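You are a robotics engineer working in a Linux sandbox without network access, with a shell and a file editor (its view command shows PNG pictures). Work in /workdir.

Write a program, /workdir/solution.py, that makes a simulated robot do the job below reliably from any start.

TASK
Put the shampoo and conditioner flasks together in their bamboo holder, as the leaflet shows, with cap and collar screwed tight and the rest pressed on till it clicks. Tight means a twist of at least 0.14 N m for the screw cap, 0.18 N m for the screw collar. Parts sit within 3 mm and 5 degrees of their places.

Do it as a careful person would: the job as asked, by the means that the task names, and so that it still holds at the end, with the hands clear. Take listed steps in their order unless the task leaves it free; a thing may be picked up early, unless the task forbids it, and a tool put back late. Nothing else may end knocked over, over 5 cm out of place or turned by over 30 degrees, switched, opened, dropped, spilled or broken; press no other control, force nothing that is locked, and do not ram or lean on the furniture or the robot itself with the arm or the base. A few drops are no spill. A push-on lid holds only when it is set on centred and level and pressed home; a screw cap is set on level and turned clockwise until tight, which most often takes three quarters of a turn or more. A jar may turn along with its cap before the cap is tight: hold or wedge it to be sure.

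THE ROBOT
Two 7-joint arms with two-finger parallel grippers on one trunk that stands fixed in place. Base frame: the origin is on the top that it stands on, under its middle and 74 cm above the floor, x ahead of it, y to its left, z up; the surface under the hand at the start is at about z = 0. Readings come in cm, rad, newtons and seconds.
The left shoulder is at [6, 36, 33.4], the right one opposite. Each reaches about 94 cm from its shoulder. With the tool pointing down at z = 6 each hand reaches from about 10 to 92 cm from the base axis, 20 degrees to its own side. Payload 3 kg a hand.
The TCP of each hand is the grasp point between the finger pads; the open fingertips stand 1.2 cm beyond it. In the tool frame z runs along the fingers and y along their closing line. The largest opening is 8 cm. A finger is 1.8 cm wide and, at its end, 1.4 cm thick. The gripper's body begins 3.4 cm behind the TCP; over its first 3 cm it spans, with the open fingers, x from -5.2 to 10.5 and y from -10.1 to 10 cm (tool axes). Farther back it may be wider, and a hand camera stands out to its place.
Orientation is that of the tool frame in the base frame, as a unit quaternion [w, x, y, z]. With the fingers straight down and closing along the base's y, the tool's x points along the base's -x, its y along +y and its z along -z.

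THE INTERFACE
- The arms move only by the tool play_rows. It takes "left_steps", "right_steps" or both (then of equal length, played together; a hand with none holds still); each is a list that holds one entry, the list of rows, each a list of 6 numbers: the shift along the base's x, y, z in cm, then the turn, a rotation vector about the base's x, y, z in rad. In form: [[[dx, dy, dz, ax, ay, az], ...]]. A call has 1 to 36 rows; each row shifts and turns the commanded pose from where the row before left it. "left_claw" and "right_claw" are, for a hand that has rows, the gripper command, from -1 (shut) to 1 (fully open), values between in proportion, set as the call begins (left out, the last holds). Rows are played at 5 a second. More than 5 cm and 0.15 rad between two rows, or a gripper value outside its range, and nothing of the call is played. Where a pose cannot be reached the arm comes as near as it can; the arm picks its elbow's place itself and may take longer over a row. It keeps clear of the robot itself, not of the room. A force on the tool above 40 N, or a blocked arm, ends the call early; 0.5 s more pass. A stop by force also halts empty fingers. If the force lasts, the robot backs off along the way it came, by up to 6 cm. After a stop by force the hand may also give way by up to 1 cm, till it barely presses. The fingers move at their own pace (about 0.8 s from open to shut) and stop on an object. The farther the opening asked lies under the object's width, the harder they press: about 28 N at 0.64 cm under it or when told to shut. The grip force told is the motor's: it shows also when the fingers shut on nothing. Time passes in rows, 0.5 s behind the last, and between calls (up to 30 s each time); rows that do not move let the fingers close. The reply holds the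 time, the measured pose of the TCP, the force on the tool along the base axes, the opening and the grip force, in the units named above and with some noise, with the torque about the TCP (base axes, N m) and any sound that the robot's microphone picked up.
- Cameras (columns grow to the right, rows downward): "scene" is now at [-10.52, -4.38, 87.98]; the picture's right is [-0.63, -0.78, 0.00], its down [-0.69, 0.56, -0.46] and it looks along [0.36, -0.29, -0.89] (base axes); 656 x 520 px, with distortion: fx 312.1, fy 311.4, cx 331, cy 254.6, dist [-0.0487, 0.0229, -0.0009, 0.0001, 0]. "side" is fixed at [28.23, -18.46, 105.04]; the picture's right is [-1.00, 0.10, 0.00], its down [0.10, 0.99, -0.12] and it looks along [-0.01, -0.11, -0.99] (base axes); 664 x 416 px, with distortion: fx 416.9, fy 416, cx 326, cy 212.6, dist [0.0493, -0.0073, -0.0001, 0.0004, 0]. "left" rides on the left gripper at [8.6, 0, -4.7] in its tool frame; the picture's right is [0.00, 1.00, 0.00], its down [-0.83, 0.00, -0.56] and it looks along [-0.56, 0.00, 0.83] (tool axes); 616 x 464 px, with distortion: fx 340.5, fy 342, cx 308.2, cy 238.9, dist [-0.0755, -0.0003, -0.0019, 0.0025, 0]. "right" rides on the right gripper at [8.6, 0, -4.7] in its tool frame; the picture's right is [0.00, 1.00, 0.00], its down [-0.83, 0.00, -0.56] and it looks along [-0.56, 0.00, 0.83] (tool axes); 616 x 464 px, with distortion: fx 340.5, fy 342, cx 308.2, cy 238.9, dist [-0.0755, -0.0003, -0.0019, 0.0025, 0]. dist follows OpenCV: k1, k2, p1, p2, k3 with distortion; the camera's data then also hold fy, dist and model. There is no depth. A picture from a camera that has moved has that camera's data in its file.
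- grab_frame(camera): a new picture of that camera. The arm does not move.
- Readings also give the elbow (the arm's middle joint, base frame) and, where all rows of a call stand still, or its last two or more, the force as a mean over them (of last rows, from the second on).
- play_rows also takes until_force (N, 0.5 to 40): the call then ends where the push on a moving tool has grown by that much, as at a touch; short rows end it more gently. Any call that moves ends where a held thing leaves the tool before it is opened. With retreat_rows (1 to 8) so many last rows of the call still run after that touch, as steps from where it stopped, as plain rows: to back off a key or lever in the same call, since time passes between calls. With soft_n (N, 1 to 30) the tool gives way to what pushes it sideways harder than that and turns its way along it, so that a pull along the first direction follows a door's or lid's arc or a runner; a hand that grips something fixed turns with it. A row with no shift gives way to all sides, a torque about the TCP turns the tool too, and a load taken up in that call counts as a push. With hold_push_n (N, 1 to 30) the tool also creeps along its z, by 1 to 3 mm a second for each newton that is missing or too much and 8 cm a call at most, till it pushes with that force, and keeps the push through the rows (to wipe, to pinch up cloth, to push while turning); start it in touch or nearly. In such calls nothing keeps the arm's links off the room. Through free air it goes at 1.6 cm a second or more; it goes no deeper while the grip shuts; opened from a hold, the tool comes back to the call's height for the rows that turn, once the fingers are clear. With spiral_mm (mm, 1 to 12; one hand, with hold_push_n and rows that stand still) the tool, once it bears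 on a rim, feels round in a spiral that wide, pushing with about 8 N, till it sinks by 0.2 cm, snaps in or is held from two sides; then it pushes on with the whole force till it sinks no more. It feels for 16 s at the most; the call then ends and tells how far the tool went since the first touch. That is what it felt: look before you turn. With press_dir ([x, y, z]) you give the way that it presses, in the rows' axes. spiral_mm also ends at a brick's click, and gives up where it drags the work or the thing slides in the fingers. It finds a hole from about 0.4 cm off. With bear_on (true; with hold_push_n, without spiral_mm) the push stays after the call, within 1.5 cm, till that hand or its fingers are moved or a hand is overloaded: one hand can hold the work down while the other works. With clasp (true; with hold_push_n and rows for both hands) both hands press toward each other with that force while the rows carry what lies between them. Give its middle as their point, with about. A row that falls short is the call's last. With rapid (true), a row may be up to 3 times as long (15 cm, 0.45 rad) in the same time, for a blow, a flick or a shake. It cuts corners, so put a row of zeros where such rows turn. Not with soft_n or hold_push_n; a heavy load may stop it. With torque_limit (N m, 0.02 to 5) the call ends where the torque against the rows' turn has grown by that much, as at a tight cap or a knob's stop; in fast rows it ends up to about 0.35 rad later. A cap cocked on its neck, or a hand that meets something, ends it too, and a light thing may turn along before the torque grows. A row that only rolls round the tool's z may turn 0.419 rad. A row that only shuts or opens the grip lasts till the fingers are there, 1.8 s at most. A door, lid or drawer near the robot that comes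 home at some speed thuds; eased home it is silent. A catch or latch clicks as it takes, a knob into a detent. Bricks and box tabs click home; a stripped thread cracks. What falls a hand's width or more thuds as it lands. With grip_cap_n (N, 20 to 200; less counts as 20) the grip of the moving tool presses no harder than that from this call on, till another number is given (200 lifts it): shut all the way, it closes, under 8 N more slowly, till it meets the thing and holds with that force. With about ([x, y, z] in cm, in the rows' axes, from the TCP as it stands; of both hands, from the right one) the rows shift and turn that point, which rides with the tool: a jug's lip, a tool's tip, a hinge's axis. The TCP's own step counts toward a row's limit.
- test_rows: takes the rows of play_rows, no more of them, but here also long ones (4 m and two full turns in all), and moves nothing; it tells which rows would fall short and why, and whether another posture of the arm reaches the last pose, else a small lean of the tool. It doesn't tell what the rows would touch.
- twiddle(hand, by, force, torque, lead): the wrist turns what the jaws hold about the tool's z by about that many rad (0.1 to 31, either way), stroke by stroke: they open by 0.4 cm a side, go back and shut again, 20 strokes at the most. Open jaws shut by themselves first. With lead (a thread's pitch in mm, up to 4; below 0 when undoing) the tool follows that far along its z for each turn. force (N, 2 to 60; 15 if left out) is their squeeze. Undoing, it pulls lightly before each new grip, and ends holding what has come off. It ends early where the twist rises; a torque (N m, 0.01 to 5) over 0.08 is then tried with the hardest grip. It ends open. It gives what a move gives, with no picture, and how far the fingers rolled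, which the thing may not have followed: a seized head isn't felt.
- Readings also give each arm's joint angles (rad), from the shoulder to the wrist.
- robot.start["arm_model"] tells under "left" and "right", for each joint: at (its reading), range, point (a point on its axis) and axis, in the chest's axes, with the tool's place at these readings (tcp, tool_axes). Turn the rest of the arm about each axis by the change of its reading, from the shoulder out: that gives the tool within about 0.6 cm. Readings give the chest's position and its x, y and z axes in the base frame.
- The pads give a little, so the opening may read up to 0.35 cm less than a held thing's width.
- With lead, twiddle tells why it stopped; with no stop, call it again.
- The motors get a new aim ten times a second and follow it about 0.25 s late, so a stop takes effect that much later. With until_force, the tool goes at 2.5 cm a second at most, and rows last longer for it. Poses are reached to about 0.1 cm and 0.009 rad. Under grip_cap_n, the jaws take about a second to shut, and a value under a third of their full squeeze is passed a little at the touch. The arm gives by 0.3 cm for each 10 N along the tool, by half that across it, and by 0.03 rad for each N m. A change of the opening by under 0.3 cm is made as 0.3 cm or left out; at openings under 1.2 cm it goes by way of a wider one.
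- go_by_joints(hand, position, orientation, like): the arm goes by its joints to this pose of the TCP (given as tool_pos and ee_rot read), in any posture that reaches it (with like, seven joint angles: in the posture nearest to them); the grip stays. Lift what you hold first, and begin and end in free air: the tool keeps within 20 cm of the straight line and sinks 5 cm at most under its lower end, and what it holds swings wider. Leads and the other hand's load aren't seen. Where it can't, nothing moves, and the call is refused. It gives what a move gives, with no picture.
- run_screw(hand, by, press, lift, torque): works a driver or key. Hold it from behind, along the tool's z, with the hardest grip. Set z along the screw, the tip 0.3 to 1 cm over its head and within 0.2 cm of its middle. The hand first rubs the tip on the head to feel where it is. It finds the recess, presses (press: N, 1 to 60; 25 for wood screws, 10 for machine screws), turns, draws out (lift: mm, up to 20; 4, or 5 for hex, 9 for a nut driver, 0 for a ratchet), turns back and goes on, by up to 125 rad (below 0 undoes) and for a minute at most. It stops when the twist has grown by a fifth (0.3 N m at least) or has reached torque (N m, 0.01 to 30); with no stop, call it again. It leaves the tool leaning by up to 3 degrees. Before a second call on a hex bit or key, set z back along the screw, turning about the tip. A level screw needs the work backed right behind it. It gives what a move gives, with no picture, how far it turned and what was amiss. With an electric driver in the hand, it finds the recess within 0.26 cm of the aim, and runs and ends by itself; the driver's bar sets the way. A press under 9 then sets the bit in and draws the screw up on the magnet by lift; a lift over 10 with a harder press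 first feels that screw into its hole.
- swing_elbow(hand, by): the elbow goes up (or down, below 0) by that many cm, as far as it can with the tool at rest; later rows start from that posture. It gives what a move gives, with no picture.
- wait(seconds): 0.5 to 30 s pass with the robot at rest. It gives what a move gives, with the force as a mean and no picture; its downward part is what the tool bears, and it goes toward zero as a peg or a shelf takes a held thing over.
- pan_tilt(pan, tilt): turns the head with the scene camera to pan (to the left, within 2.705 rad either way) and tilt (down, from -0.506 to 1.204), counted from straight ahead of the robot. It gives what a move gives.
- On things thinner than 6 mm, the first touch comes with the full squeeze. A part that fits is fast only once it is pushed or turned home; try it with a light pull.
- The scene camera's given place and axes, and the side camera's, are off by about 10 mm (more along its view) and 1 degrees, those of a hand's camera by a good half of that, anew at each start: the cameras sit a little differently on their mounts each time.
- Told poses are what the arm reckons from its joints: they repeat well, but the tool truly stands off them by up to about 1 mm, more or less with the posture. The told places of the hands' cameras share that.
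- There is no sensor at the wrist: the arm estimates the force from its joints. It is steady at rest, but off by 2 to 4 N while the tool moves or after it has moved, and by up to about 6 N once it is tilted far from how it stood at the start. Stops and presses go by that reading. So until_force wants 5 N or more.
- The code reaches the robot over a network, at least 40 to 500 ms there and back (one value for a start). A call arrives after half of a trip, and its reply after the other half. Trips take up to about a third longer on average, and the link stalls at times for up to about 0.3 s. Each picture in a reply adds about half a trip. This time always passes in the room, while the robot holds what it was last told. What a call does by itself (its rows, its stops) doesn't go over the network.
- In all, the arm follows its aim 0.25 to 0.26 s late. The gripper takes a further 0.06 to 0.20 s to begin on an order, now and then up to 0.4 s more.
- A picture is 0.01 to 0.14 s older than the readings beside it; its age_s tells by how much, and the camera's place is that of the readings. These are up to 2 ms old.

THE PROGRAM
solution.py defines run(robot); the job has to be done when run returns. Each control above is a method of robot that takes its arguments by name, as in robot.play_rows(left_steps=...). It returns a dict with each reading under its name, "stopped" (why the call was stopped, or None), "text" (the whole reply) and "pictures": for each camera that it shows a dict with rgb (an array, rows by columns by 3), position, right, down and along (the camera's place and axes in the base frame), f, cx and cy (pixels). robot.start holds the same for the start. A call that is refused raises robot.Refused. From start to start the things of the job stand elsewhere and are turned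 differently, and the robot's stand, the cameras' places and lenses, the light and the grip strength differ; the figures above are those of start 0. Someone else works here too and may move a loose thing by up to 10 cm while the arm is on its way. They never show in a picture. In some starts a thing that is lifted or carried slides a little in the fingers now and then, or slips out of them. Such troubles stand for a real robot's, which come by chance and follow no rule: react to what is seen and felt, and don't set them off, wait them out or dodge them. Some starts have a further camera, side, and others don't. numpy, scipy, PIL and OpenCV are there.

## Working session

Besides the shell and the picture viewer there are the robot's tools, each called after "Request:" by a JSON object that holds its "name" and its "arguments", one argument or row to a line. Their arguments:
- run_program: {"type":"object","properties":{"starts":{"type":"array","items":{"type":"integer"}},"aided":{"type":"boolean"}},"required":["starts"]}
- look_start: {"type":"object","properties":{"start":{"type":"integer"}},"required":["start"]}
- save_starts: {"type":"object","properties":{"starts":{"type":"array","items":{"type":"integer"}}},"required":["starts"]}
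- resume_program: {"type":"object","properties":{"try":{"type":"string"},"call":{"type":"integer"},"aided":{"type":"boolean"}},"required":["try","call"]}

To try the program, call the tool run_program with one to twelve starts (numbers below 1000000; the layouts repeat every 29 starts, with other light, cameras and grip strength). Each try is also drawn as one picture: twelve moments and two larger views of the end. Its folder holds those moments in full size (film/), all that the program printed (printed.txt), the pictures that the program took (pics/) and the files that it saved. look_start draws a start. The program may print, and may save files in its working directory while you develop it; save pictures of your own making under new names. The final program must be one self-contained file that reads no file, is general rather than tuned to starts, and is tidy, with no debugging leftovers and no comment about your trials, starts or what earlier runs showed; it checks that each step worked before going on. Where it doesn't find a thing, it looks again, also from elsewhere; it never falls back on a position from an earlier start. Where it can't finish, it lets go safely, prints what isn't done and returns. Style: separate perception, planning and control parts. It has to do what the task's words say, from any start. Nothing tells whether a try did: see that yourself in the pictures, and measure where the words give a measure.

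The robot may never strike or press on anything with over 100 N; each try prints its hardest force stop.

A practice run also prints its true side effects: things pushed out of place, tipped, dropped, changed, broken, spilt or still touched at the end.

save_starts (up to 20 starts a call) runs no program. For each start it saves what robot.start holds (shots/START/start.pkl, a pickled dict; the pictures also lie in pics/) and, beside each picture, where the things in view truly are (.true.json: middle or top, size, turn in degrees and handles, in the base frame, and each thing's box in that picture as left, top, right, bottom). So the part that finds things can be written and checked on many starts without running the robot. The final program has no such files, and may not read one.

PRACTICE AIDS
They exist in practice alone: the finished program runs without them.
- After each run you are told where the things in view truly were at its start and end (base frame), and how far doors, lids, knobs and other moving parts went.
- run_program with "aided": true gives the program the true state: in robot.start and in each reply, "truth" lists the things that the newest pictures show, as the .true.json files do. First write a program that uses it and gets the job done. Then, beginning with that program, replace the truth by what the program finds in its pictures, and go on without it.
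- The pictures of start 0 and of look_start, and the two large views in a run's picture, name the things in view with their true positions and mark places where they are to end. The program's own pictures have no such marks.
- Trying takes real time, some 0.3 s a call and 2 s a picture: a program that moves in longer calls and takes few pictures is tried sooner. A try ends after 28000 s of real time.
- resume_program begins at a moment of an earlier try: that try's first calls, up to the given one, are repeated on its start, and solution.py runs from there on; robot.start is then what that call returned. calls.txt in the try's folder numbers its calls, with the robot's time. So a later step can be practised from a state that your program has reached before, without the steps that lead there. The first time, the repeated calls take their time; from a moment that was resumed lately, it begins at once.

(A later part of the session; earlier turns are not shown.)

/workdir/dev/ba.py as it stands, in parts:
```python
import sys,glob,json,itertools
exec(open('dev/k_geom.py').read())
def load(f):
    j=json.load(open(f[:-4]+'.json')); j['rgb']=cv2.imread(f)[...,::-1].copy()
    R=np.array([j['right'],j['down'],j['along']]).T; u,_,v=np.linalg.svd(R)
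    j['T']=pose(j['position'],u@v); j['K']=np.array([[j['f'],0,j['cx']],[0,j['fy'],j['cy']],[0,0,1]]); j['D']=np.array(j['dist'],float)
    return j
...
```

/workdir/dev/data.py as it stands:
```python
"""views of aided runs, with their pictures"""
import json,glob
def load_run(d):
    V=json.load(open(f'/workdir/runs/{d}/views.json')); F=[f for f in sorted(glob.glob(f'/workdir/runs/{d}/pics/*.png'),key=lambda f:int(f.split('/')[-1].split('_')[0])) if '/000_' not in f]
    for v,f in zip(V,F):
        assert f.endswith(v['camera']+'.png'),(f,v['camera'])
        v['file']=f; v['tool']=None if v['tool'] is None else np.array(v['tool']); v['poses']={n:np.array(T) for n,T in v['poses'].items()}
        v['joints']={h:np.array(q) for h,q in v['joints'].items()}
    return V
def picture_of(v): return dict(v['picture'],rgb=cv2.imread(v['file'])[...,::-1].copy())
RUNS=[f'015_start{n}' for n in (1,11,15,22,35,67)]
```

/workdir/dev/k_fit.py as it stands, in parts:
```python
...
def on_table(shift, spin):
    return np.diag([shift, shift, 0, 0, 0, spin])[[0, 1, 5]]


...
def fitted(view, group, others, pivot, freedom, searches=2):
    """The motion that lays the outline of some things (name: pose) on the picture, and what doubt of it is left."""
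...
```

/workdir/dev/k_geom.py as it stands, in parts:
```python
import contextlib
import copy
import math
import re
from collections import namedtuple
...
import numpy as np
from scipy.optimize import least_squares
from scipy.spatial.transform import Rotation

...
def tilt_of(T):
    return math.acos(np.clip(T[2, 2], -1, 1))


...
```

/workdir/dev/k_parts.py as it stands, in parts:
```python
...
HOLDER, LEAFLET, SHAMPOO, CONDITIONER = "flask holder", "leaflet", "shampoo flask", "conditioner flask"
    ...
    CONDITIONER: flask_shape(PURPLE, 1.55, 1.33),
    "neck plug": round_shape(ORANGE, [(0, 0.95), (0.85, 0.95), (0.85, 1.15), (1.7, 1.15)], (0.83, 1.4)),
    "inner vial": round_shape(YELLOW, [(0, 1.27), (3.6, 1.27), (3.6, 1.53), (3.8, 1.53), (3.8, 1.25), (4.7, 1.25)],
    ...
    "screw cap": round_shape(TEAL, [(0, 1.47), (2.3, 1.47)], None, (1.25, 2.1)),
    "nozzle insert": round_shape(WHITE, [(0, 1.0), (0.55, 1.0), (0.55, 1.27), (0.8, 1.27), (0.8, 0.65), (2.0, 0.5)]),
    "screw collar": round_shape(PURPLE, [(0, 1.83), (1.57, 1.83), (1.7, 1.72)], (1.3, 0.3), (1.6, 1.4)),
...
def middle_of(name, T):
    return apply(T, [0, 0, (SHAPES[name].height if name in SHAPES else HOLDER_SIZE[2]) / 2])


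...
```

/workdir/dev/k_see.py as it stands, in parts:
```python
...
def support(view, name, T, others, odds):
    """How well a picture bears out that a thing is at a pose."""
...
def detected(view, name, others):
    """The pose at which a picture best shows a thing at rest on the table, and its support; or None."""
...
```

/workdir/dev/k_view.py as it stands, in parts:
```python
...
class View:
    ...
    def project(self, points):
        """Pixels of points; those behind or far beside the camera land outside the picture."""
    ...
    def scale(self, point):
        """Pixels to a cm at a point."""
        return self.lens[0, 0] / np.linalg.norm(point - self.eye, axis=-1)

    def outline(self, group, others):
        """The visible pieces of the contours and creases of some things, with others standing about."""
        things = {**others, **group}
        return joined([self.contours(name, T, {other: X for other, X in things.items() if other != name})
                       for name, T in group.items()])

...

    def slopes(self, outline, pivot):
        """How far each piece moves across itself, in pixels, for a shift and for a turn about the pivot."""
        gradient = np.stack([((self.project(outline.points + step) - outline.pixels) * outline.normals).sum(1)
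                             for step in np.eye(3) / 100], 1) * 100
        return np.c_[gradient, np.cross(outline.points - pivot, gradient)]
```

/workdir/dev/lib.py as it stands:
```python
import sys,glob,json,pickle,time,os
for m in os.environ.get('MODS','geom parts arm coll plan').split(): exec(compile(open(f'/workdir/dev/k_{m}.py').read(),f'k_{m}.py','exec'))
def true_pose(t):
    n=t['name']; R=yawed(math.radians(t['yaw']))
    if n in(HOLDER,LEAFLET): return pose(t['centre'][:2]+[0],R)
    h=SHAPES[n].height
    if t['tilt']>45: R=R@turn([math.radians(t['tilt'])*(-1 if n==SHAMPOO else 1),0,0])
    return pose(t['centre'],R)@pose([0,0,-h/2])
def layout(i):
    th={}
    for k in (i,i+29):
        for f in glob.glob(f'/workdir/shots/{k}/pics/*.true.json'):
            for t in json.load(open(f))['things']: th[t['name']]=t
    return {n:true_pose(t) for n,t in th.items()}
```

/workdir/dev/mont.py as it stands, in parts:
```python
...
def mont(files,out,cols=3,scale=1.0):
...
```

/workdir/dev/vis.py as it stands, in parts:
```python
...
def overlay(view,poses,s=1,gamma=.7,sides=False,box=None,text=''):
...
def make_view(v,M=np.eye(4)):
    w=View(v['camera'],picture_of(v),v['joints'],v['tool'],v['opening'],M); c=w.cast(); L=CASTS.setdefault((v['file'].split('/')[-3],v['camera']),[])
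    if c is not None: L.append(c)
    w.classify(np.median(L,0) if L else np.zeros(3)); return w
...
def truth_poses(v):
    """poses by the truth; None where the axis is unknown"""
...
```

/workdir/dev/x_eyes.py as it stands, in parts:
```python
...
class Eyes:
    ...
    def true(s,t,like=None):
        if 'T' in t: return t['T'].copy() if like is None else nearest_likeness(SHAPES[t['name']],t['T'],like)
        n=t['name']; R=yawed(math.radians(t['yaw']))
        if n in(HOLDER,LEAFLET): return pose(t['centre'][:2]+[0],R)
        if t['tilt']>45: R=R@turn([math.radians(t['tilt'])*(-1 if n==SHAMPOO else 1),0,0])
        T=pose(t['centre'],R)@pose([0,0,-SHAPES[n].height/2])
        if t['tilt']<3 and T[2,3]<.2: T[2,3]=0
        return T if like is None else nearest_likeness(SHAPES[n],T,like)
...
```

```bash
cd /workdir && cat > dev/t_det2.py <<'EOF'
"""discovery from scratch in the wide hand views"""
exec(open('/workdir/dev/vis.py').read())
MO=pickle.load(open('/tmp/mounts.pkl','rb')); rows=[]
for d in RUNS[int(sys.argv[1])::2]:
    V=load_run(d); full={}
    for i,v in enumerate(V):
        if (d,v['camera']) not in MO or v['held']: continue
        cal=[c for u in V for a in u['asked'] if a[0]=='calibrate' for c in a[1]]
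        if v['call'] not in cal and not any(a[0]=='discover' for a in v['asked']) and i%4: continue
        w=make_view(v,np.eye(4) if v['call'] in cal else MO[d,v['camera']]); P=truth_poses(v)
        allp={**layout(int(d.split('start')[1])%29),**v['poses'],**P}
        known={n:T for n,T in allp.items() if n in v['bases'] or n==LEAFLET}
        for n in sorted([n for n in MODELS if n not in known],key=lambda n:-MODELS[n].radius):
            t=time.time(); r=detected(w,n,known); t=time.time()-t
            vis=support(w,n,allp[n],allp,w.odds).seen
            if r is not None and r[1].quality>.5: known[n]=r[0]
            e=None if r is None else np.linalg.norm(middle_of(n,r[0])-middle_of(n,allp[n]))
            ok=r is not None and e<2.5 and abs(tilt_of(r[0])-tilt_of(allp[n]))<.3
            rows.append((d,i,n,vis,w.scale(middle_of(n,allp[n])),ok,e,None if r is None else tuple(r[1]),None if r is None else r[0],t,allp[n]))
pickle.dump(rows,open(f'/tmp/det{sys.argv[1]}.pkl','wb'))
EOF
time (python3 dev/t_det2.py 0 & python3 dev/t_det2.py 1; wait)
cat > /tmp/a.py <<'EOF'
import pickle,numpy as np
np.set_printoptions(precision=2,suppress=True,linewidth=170)
R=pickle.load(open('/tmp/det0.pkl','rb'))+pickle.load(open('/tmp/det1.pkl','rb'))
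for n in sorted({r[2] for r in R}):
    A=[r for r in R if r[2]==n]; vis=[r for r in A if r[3]>.85]
    print(f'{n:18}','visible',len(vis),'found',sum(r[5] and r[7][-1]>.5 for r in vis),'q',np.percentile([r[7][-1] for r in vis if r[5]] or [0],[0,10,50]),'t',round(np.mean([r[9] for r in A]),2),'false',sorted([round(float(r[7][-1]),2) for r in A if r[7] and not r[5]])[::-1][:6])
for r in R:
    if r[7] and not r[5] and r[7][-1]>.5: print('FALSE',r[:3],round(r[3],2),round(r[6],1),np.array(r[7]),r[8][:3,3],round(r[8][2,2],1),round(r[10][2,2],1))
    elif r[3]>.85 and not (r[5] and r[7][-1]>.5): print('MISS',r[:3],round(r[4],1),r[6] and round(r[6],1),r[7] and np.array(r[7]))
EOF
python3 /tmp/a.py | cut -c1-200 | head -90
```

```text
conditioner flask  visible 9 found 8 q [0.61 0.68 0.78] t 0.22 false [0.47, 0.43, 0.38, 0.32, 0.3, 0.3]
flask holder       visible 25 found 25 q [0.52 0.59 0.72] t 0.22 false [0.34, 0.3, 0.3, 0.23, 0.2, 0.15]
inner vial         visible 40 found 32 q [0.64 0.72 0.81] t 0.17 false [0.93, 0.88, 0.84, 0.83, 0.78, 0.77]
neck plug          visible 33 found 4 q [0.93 0.93 0.95] t 0.15 false [0.99, 0.97, 0.97, 0.97, 0.96, 0.96]
nozzle insert      visible 40 found 7 q [0.87 0.9  0.95] t 0.36 false [0.99, 0.99, 0.99, 0.99, 0.99, 0.99]
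oval compartment   visible 28 found 27 q [0.68 0.75 0.88] t 0.31 false [0.44, 0.43, 0.4, 0.4, 0.38, 0.37]
screw cap          visible 26 found 9 q [0.97 0.98 1.  ] t 0.11 false [1.0, 1.0, 1.0, 1.0, 1.0, 0.99]
screw collar       visible 32 found 16 q [0.96 0.96 0.97] t 0.18 false [1.0, 1.0, 0.99, 0.99, 0.99, 0.99]
shampoo flask      visible 5 found 5 q [0.72 0.74 0.83] t 0.19 false [0.34, 0.31, 0.22, 0.18, 0.18, 0.17]
short flask top    visible 47 found 33 q [0.86 0.9  0.97] t 0.15 false [0.97, 0.97, 0.97, 0.96, 0.96, 0.96]
tall flask top     visible 40 found 38 q [0.89 0.97 0.99] t 0.2 false [0.97, 0.78, 0.72, 0.45, 0.31, 0.3]
FALSE ('015_start1', 2, 'neck plug') 1.0 0.7 [0.99 0.99 0.58 0.02 0.97] [  8.05 -11.13   0.93] 0.2 1.0
FALSE ('015_start1', 2, 'nozzle insert') 1.0 0.8 [1.   1.   0.67 0.03 0.97] [ 48.31 -22.13   2.  ] -1.0 1.0
FALSE ('015_start1', 3, 'short flask top') 0.97 0.4 [0.95 0.96 0.63 0.   0.96] [ 23.68 -10.25   2.4 ] -1.0 1.0
FALSE ('015_start1', 3, 'neck plug') 0.82 0.7 [0.7  0.97 0.56 0.01 0.96] [  6.57 -12.11   0.93] 0.2 1.0
FALSE ('015_start1', 3, 'nozzle insert') 1.0 0.6 [1.   0.99 0.69 0.   0.99] [ 47.54 -23.06   2.  ] -1.0 1.0
FALSE ('015_start1', 4, 'screw cap') 0.99 0.9 [0.99 0.99 0.65 0.   0.99] [ 9.84 -5.22  2.3 ] -1.0 1.0
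FALSE ('015_start1', 4, 'nozzle insert') 1.0 0.5 [1.   0.98 0.72 0.   0.98] [ 47.3  -22.13   2.  ] -1.0 1.0
FALSE ('015_start1', 5, 'nozzle insert') 1.0 0.8 [1.   0.94 0.63 0.   0.94] [ 47.23 -21.66   0.9 ] 0.4 1.0
FALSE ('015_start1', 10, 'short flask top') 0.99 1.2 [1.   0.95 0.47 0.   0.95] [ 23.64 -11.74   2.1 ] 0.0 1.0
FALSE ('015_start1', 10, 'screw cap') 1.0 0.4 [1.   0.99 0.66 0.   0.99] [10.32 -6.25  2.3 ] -1.0 1.0
FALSE ('015_start1', 10, 'neck plug') 1.0 0.4 [1.   0.95 0.57 0.   0.95] [  7.32 -11.77   0.93] 0.2 1.0
FALSE ('015_start1', 10, 'nozzle insert') 1.0 0.9 [1.   0.99 0.71 0.   0.99] [ 46.71 -22.55   2.  ] -1.0 1.0
FALSE ('015_start1', 11, 'screw collar') 0.84 0.4 [0.83 0.63 0.45 0.   0.62] [ 40.93 -15.06   1.7 ] -1.0 1.0
FALSE ('015_start1', 11, 'screw cap') 1.0 1.5 [1.   0.99 0.75 0.   0.99] [11.02 -7.77  1.47] 0.0 1.0
FALSE ('015_start1', 11, 'neck plug') 1.0 1.1 [1.   0.95 0.49 0.05 0.91] [  6.83 -11.39   0.93] 0.2 1.0
FALSE ('015_start1', 11, 'nozzle insert') 0 47.9 [0.92 0.82 0.38 0.14 0.64] [ 1.57 -8.15  0.9 ] 0.4 1.0
FALSE ('015_start1', 12, 'screw cap') 0.54 1.2 [0.76 0.99 0.73 0.   0.99] [11.28 -5.28  1.47] 0.0 1.0
FALSE ('015_start1', 12, 'neck plug') 0.99 1.1 [0.98 0.9  0.55 0.01 0.89] [  8.45 -11.54   0.93] 0.2 1.0
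FALSE ('015_start1', 12, 'nozzle insert') 1.0 0.6 [1.   0.99 0.63 0.03 0.97] [ 47.28 -22.     2.  ] -1.0 1.0
FALSE ('015_start1', 32, 'screw cap') 0.96 0.0 [0.97 0.98 0.58 0.   0.98] [10.53 -5.93  2.3 ] -1.0 1.0
FALSE ('015_start1', 32, 'nozzle insert') 0 79.1 [0.87 0.97 0.35 0.4  0.54] [-13.01  28.8    1.51] -0.5 1.0
FALSE ('015_start1', 36, 'short flask top') 0.82 0.5 [0.79 0.94 0.59 0.   0.94] [24.18 -9.6   2.4 ] -1.0 1.0
FALSE ('015_start1', 40, 'nozzle insert') 0.98 0.6 [0.98 0.98 0.65 0.01 0.97] [ 47.55 -22.86   0.9 ] 0.4 1.0
FALSE ('015_start1', 44, 'screw collar') 0 13.2 [1.   0.7  0.48 0.07 0.66] [ 34.13 -25.53   1.83] 0.0 1.0
MISS ('015_start1', 48, 'tall flask top') 10.1 17.2 [0.67 0.38 0.33 0.09 0.28]
FALSE ('015_start15', 2, 'screw collar') 0.88 1.5 [0.86 0.99 0.66 0.   0.99] [ 17.89 -37.77   1.7 ] -1.0 1.0
FALSE ('015_start15', 2, 'neck plug') 0.86 0.4 [0.99 0.9  0.5  0.03 0.88] [20.1   7.88  0.93] 0.2 1.0
FALSE ('015_start15', 2, 'nozzle insert') 0 28.9 [1.   0.92 0.45 0.22 0.73] [ 35.62 -43.07   1.51] -0.5 1.0
FALSE ('015_start15', 3, 'inner vial') 1.0 1.4 [1.   0.87 0.46 0.04 0.84] [35.69 -8.3   1.28] 0.1 1.0
FALSE ('015_start15', 3, 'neck plug') 0.35 1.2 [0.58 0.89 0.62 0.   0.89] [20.3   6.99  0.93] 0.2 1.0
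FALSE ('015_start15', 3, 'nozzle insert') 0 63.8 [0.77 0.9  0.44 0.27 0.68] [  2.15 -11.43   0.9 ] 0.4 1.0
FALSE ('015_start15', 4, 'inner vial') 0.92 1.0 [0.93 0.84 0.51 0.01 0.83] [34.78 -7.55  4.7 ] -1.0 1.0
FALSE ('015_start15', 4, 'neck plug') 1.0 1.0 [0.98 0.97 0.66 0.   0.96] [19.98  6.65  0.93] 0.2 1.0
FALSE ('015_start15', 5, 'tall flask top') 0.78 23.2 [0.55 0.78 0.59 0.   0.78] [ 48.81 -38.37  -0.  ] 1.0 0.0
FALSE ('015_start15', 5, 'screw collar') 0 31.1 [0.95 0.96 0.37 0.3  0.62] [ 40.06 -16.9    0.  ] 1.0 1.0
FALSE ('015_start15', 5, 'nozzle insert') 0 12.6 [0.79 0.86 0.41 0.04 0.76] [ 49.46 -29.01   1.51] -0.5 1.0
FALSE ('015_start15', 20, 'screw cap') 0.95 0.1 [0.94 0.97 0.62 0.   0.97] [19.02 14.17  2.3 ] -1.0 1.0
FALSE ('015_start15', 24, 'neck plug') 0.86 0.3 [0.93 0.96 0.56 0.01 0.95] [27.99  0.83  0.93] 0.2 1.0
FALSE ('015_start15', 24, 'nozzle insert') 1.0 0.3 [1.   0.91 0.48 0.07 0.86] [ 62.78 -31.02   1.51] -0.5 1.0
FALSE ('015_start15', 27, 'short flask top') 0.98 0.6 [0.99 0.95 0.66 0.   0.95] [ 53.51 -21.82   2.4 ] -1.0 1.0
FALSE ('015_start15', 27, 'neck plug') 1.0 0.3 [1.   0.81 0.51 0.   0.81] [28.37  0.8   0.93] 0.2 1.0
FALSE ('015_start15', 28, 'neck plug') 0.91 0.4 [0.96 0.97 0.59 0.01 0.97] [27.87 -0.25  1.7 ] -1.0 1.0
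FALSE ('015_start15', 36, 'short flask top') 1.0 0.5 [0.99 0.95 0.65 0.   0.95] [ 53.54 -22.09   2.4 ] -1.0 1.0
FALSE ('015_start15', 36, 'screw collar') 0.85 1.3 [0.87 0.97 0.63 0.   0.97] [ 18.87 -37.53   1.83] 0.0 1.0
FALSE ('015_start15', 42, 'short flask top') 1.0 1.6 [1.   0.97 0.76 0.   0.97] [ 54.95 -23.47   2.1 ] 0.0 1.0
FALSE ('015_start15', 42, 'nozzle insert') 0 17.4 [1.   0.96 0.47 0.28 0.75] [ 54.65 -15.57   1.51] -0.5 1.0
FALSE ('015_start15', 43, 'nozzle insert') 0 78.3 [0.85 0.82 0.43 0.22 0.64] [-5.91  8.06  1.51] -0.5 1.0
FALSE ('015_start15', 44, 'short flask top') 0.99 1.7 [0.99 0.95 0.64 0.   0.95] [ 52.28 -21.95   2.4 ] -1.0 1.0
FALSE ('015_start15', 44, 'nozzle insert') 1.0 2.0 [1.   0.96 0.58 0.02 0.95] [ 60.93 -30.88   1.51] -0.5 1.0
FALSE ('015_start15', 45, 'short flask top') 0 54.6 [0.58 0.54 0.57 0.08 0.51] [ 0.98 -7.5   2.1 ] 0.0 1.0
FALSE ('015_start15', 48, 'short flask top') 0.97 1.0 [1.   0.98 0.54 0.   0.97] [ 52.37 -22.11   2.1 ] 0.0 1.0
FALSE ('015_start15', 48, 'nozzle insert') 1.0 0.4 [1.   1.   0.73 0.01 0.99] [48.97 -9.47  2.  ] -1.0 1.0
FALSE ('015_start35', 2, 'tall flask top') 0.7 42.2 [0.7  0.98 0.67 0.01 0.97] [ 63.57 -47.42   2.1 ] 0.0 0.0
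FALSE ('015_start35', 2, 'inner vial') 1.0 1.6 [1.   0.78 0.45 0.03 0.73] [ 28.33 -41.2    1.28] 0.1 1.0
FALSE ('015_start35', 2, 'screw collar') 0.91 1.8 [0.89 1.   0.59 0.   1.  ] [ 21.79 -28.69   1.83] 0.0 1.0
FALSE ('015_start35', 2, 'neck plug') 1.0 0.6 [1.   0.71 0.57 0.02 0.7 ] [25.63 -5.82  0.93] 0.2 1.0
FALSE ('015_start35', 2, 'nozzle insert') 1.0 0.8 [1.   0.97 0.71 0.   0.97] [ 57.56 -32.52   2.  ] -1.0 1.0
FALSE ('015_start35', 3, 'nozzle insert') 1.0 0.4 [1.   1.   0.61 0.03 0.97] [ 58.   -33.57   2.  ] -1.0 1.0
FALSE ('015_start35', 5, 'screw collar') 0.88 1.0 [0.88 0.96 0.58 0.   0.96] [ 21.5  -30.64   1.83] 0.0 1.0
FALSE ('015_start35', 5, 'nozzle insert') 1.0 0.5 [1.   0.99 0.67 0.   0.99] [ 57.36 -33.6    2.  ] -1.0 1.0
FALSE ('015_start35', 10, 'short flask top') 1.0 2.2 [1.   0.94 0.53 0.   0.94] [ 19.3  -15.58   2.1 ] 0.0 1.0
FALSE ('015_start35', 10, 'screw cap') 0.5 1.6 [0.65 0.98 0.77 0.   0.98] [ 12.22 -10.06   1.47] 0.0 1.0
FALSE ('015_start35', 10, 'neck plug') 1.0 1.5 [1.   0.94 0.57 0.1  0.87] [26.1  -8.34  0.93] 0.2 1.0
FALSE ('015_start35', 10, 'nozzle insert') 1.0 0.5 [1.   0.98 0.72 0.   0.98] [ 57.42 -33.76   2.  ] -1.0 1.0
FALSE ('015_start35', 11, 'nozzle insert') 1.0 0.9 [1.   0.98 0.7  0.   0.98] [ 57.22 -32.54   2.  ] -1.0 1.0
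FALSE ('015_start35', 12, 'short flask top') 1.0 1.1 [1.   0.95 0.68 0.03 0.93] [ 20.77 -14.1    2.4 ] -1.0 1.0
FALSE ('015_start35', 12, 'screw collar') 0.89 1.2 [0.89 1.   0.62 0.   1.  ] [ 21.61 -30.55   1.7 ] -1.0 1.0
FALSE ('015_start35', 12, 'screw cap') 1.0 1.2 [1.   0.99 0.78 0.   0.99] [ 13.21 -10.58   1.47] 0.0 1.0
FALSE ('015_start35', 12, 'nozzle insert') 1.0 0.6 [1.   1.   0.58 0.19 0.84] [ 58.26 -33.11   2.  ] -1.0 1.0
FALSE ('015_start35', 13, 'short flask top') 0.98 2.7 [1.   0.93 0.6  0.12 0.83] [ 21.7  -15.66   2.4 ] -1.0 1.0
FALSE ('015_start35', 13, 'screw cap') 0.62 3.8 [0.73 0.64 0.77 0.   0.64] [ 16.33 -10.82   1.47] 0.0 1.0
FALSE ('015_start35', 13, 'neck plug') 1.0 2.6 [1.   0.89 0.58 0.04 0.86] [25.84 -9.69  0.93] 0.2 1.0
FALSE ('015_start35', 36, 'nozzle insert') 1.0 0.1 [1.   0.98 0.65 0.06 0.94] [ 57.28 -32.72   1.51] -0.5 1.0
FALSE ('015_start35', 48, 'short flask top') 0.77 0.2 [0.69 0.94 0.46 0.   0.93] [ 19.62 -13.68   2.4 ] -1.0 1.0
FALSE ('015_start11', 2, 'nozzle insert') 1.0 0.7 [1.   0.95 0.65 0.   0.95] [ 30.64 -50.41   0.9 ] 0.4 1.0
FALSE ('015_start11', 3, 'short flask top') 0 18.8 [0.74 0.86 0.49 0.   0.86] [ 26.34 -11.59  -0.  ] 1.0 1.0
FALSE ('015_start11', 3, 'nozzle insert') 1.0 0.5 [1.   0.99 0.64 0.01 0.99] [ 30.13 -50.58   2.  ] -1.0 1.0
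FALSE ('015_start11', 4, 'short flask top') 0 20.0 [0.88 0.67 0.43 0.03 0.62] [ 24.18 -15.21   2.1 ] 0.0 1.0
FALSE ('015_start11', 4, 'screw collar') 0.12 26.6 [1.   0.85 0.46 0.17 0.72] [ 47.59 -46.27   1.83] 0.0 1.0
real	1m42.065s
user	3m7.732s
sys	0m0.438s
```

```bash
cd /workdir && cat > /tmp/b.py <<'EOF'
exec(open('/workdir/dev/vis.py').read())
from collections import Counter
C={}
for i in range(29):
    th={}
    for k in (i,i+29):
        for f in glob.glob(f'/workdir/shots/{k}/pics/*.true.json'):
            for t in json.load(open(f))['things']: th[t['name']]=t
    for n,t in th.items(): C.setdefault(n,Counter())[round(t['tilt']/10)*10]+=1
print({n:dict(c) for n,c in C.items()})
MO=pickle.load(open('/tmp/mounts.pkl','rb')); got={n:[] for n in ['neck plug','nozzle insert','screw cap','screw collar','short flask top','inner vial']}
for d in RUNS[:5]:
    V=load_run(d)
    for i,v in enumerate(V):
        P=truth_poses(v)
        for n in got:
            sub=('review',n) in [tuple(a) for a in v['asked']]
            if n in P and n!=v['held'] and n not in v['bases'] and (d,v['camera']) in MO and (sub or i in(2,3)) and v['tool'][2,3]>8: got[n].append((d,v,sub))
ims=[]
for n,L in got.items():
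    for d,v,sub in [x for x in L if not x[2]][:6:3]+[x for x in L if x[2]][:3]:
        w=make_view(v,MO[d,v['camera']]); T=truth_poses(v)[n]; m=middle_of(n,T); T=fitted(w,{n:T},{},m,on_table(.2,.03))[0]@T
        p=w.project(m); r=w.scale(m)*MODELS[n].radius*1.25; A=np.array([[75/r,0,75-p[0]*75/r],[0,75/r,75-p[1]*75/r]])
        im=cv2.warpAffine(cv2.imread(v['file']),A,(150,150),flags=cv2.INTER_CUBIC); im=(255*(im/255)**.7).astype(np.uint8); b=im.copy()
        o=w.outline({n:T},{})
        for q in o.pixels@A[:,:2].T+A[:,2]: cv2.circle(b,tuple((q*16).astype(int).tolist()),10,(0,255,0),-1,cv2.LINE_AA,4)
        ims.append(np.hstack([im,b]))
    while len(ims)%5: ims.append(ims[-1]*0)
mont(ims,'/tmp/m1.png',5,1)
EOF
python3 /tmp/b.py
```

```text
{'flask holder': {0: 29}, 'shampoo flask': {0: 28, 90: 1}, 'conditioner flask': {0: 29}, 'inner vial': {0: 29}, 'neck plug': {0: 29}, 'screw cap': {0: 29}, 'oval compartment': {90: 29}, 'short flask top': {0: 29}, 'nozzle insert': {0: 29}, 'screw collar': {0: 29}, 'tall flask top': {90: 29}, 'leaflet': {0: 29}}
```

View /tmp/m1.png

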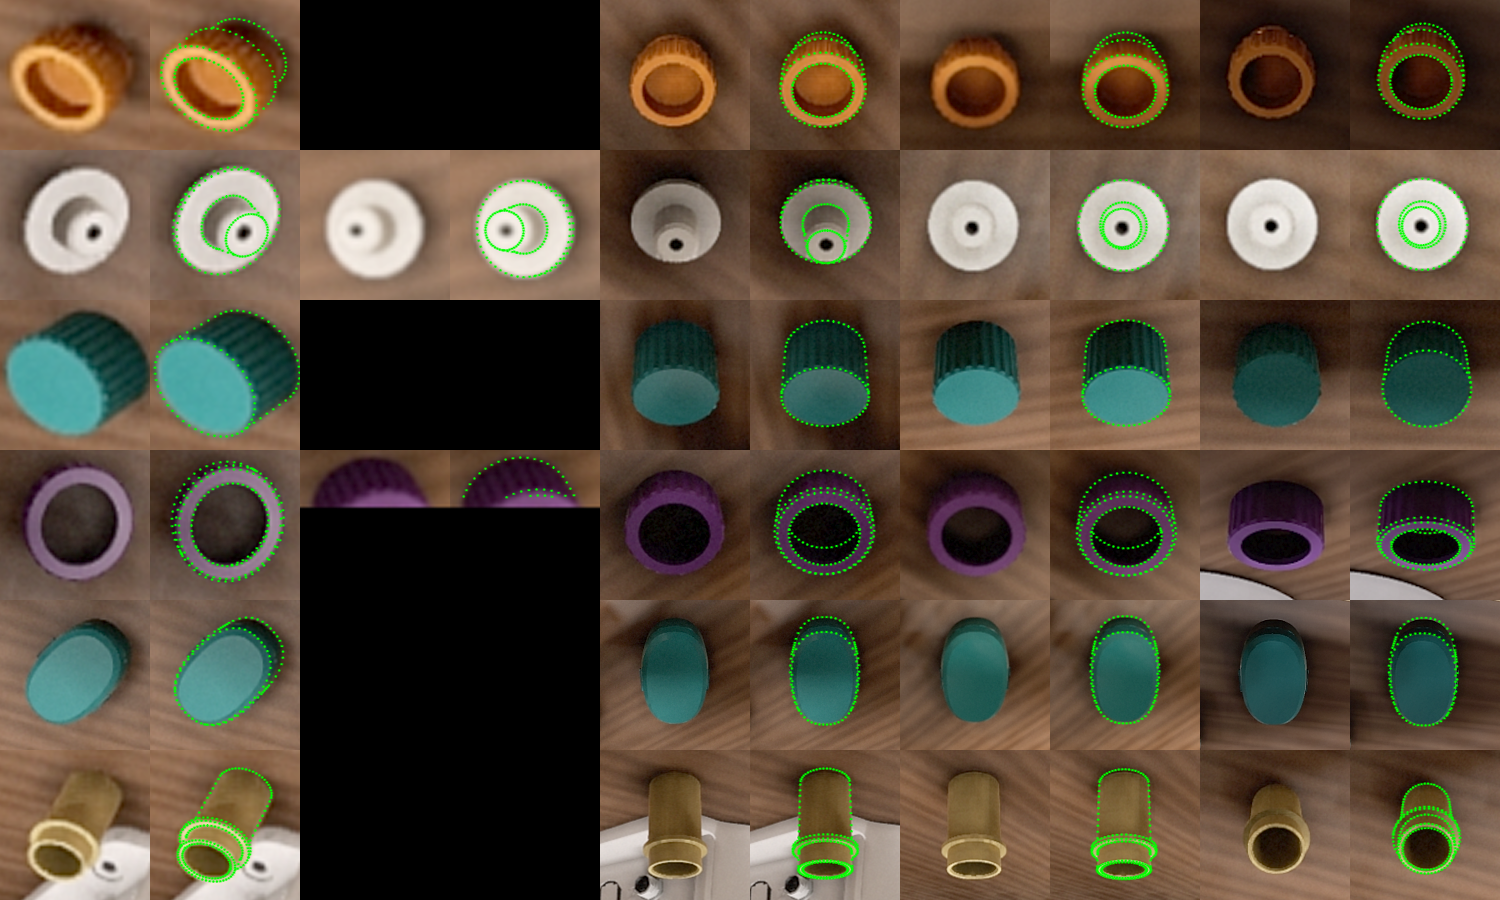

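```bash
cd /workdir && python3 - <<'EOF'
import re
p='dev/k_parts.py'; s=open(p).read()
s=s.replace("(1.7, 1.15)], (0.83, 1.4))","(1.7, 1.15)], (0.83, 0.7))")
s=s.replace("(0.8, 0.65), (2.0, 0.5)]),","(0.8, 0.65), (2.0, 0.5)],\n                                 (0.17, 1.0)),")
open(p,'w').write(s)
p='dev/k_geom.py'; s=open(p).read()
s=s.replace("import copy\n","import copy\nimport functools\n")
open(p,'w').write(s)
p='dev/k_view.py'; s=open(p).read()
s=s.replace('''    def slopes(self, outline, pivot):''','''    @functools.cached_property
    def ridges(self):
        """The edges that the picture itself shows: their pixels, normals and weights."""
        dx, dy = (cv2.Sobel(self.tones * np.float32([1.5, 1.5, 1]), -1, *order) / 4 for order in ((1, 0), (0, 1)))
        xx, yy, xy = (dx * dx).sum(-1), (dy * dy).sum(-1), (dx * dy).sum(-1)
        contrast = np.sqrt((xx + yy + np.hypot(xx - yy, 2 * xy)) / 2)
        rows, columns = np.nonzero(contrast > 0.05 + 0.1 * np.exp(-self.tones[..., 2] - 0.7))
        angles = np.arctan2(2 * xy[rows, columns], (xx - yy)[rows, columns]) / 2
        pixels, normals = np.c_[columns, rows], np.c_[np.cos(angles), np.sin(angles)]
        before, here, after = (map_coordinates(contrast, (pixels + k * normals).T[::-1], order=1) for k in (-1, 0, 1))
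        pixels = pixels + normals * ((after - before) / (2 * np.maximum(2 * here - before - after, 1e-6)))[:, None]
        crest = (here > before) & (here >= after)
        return pixels[crest], normals[crest], (here / (here + 0.2))[crest]

    def agreement(self, outline, width):
        """How much of the picture's edges an outline accounts for, and how surely each of its pieces is there."""
        pixels, normals, weights = self.ridges
        near = ((pixels > outline.pixels.min(0) - 4) & (pixels < outline.pixels.max(0) + 4)).all(1)
        pairs = KDTree(pixels[near]).sparse_distance_matrix(KDTree(outline.pixels), outline.lengths.max() / 2 + 3, output_type="ndarray")
        ridge, piece = pairs["i"], pairs["j"]
        across = ((pixels[near][ridge] - outline.pixels[piece]) * outline.normals[piece]).sum(1)
        hits = np.exp(-across ** 2 / (2 * width ** 2)) * (normals[near][ridge] * outline.normals[piece]).sum(1) ** 8
        hits *= pairs["v"] ** 2 - across ** 2 < (outline.lengths[piece] / 2 + 0.7) ** 2
        accounted, found = np.zeros(near.sum()), np.zeros(len(outline.pixels))
        np.maximum.at(accounted, ridge, hits)
        np.maximum.at(found, piece, hits)
        return accounted @ weights[near], found

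    def slopes(self, outline, pivot):''')
open(p,'w').write(s)
p='dev/k_geom.py'; s=open(p).read()
s=s.replace("from scipy.optimize import least_squares\n","from scipy.ndimage import map_coordinates\nfrom scipy.spatial import KDTree\n")
open(p,'w').write(s)
EOF
grep -n "least_squares" dev/k_*.py
cat > /tmp/b.py <<'EOF'
exec(open('/workdir/dev/vis.py').read())
ims=[]
for d,i in(('015_start1',2),('015_start35',10),('015_start15',24),('015_start67',25)):
    v=load_run(d)[i]; w=make_view(v); t=time.time(); p,n,k=w.ridges; print(len(p),time.time()-t)
    im=cv2.resize(overlay(w,{}),None,fx=1.25,fy=1.25)//2
    for q,a in zip((p+.5)*1.25-.5,k): im[min(579,int(q[1]+.5)),min(769,int(q[0]+.5))]=(0,int(255*min(1,a*1.3)),int(255*(1-a)))
    ims.append(im)
mont(ims,'/tmp/m1.png',2,1)
EOF
python3 /tmp/b.py
```

```text
45851 0.02539205551147461
42352 0.024363994598388672
25782 0.02173328399658203
34446 0.022068023681640625
```

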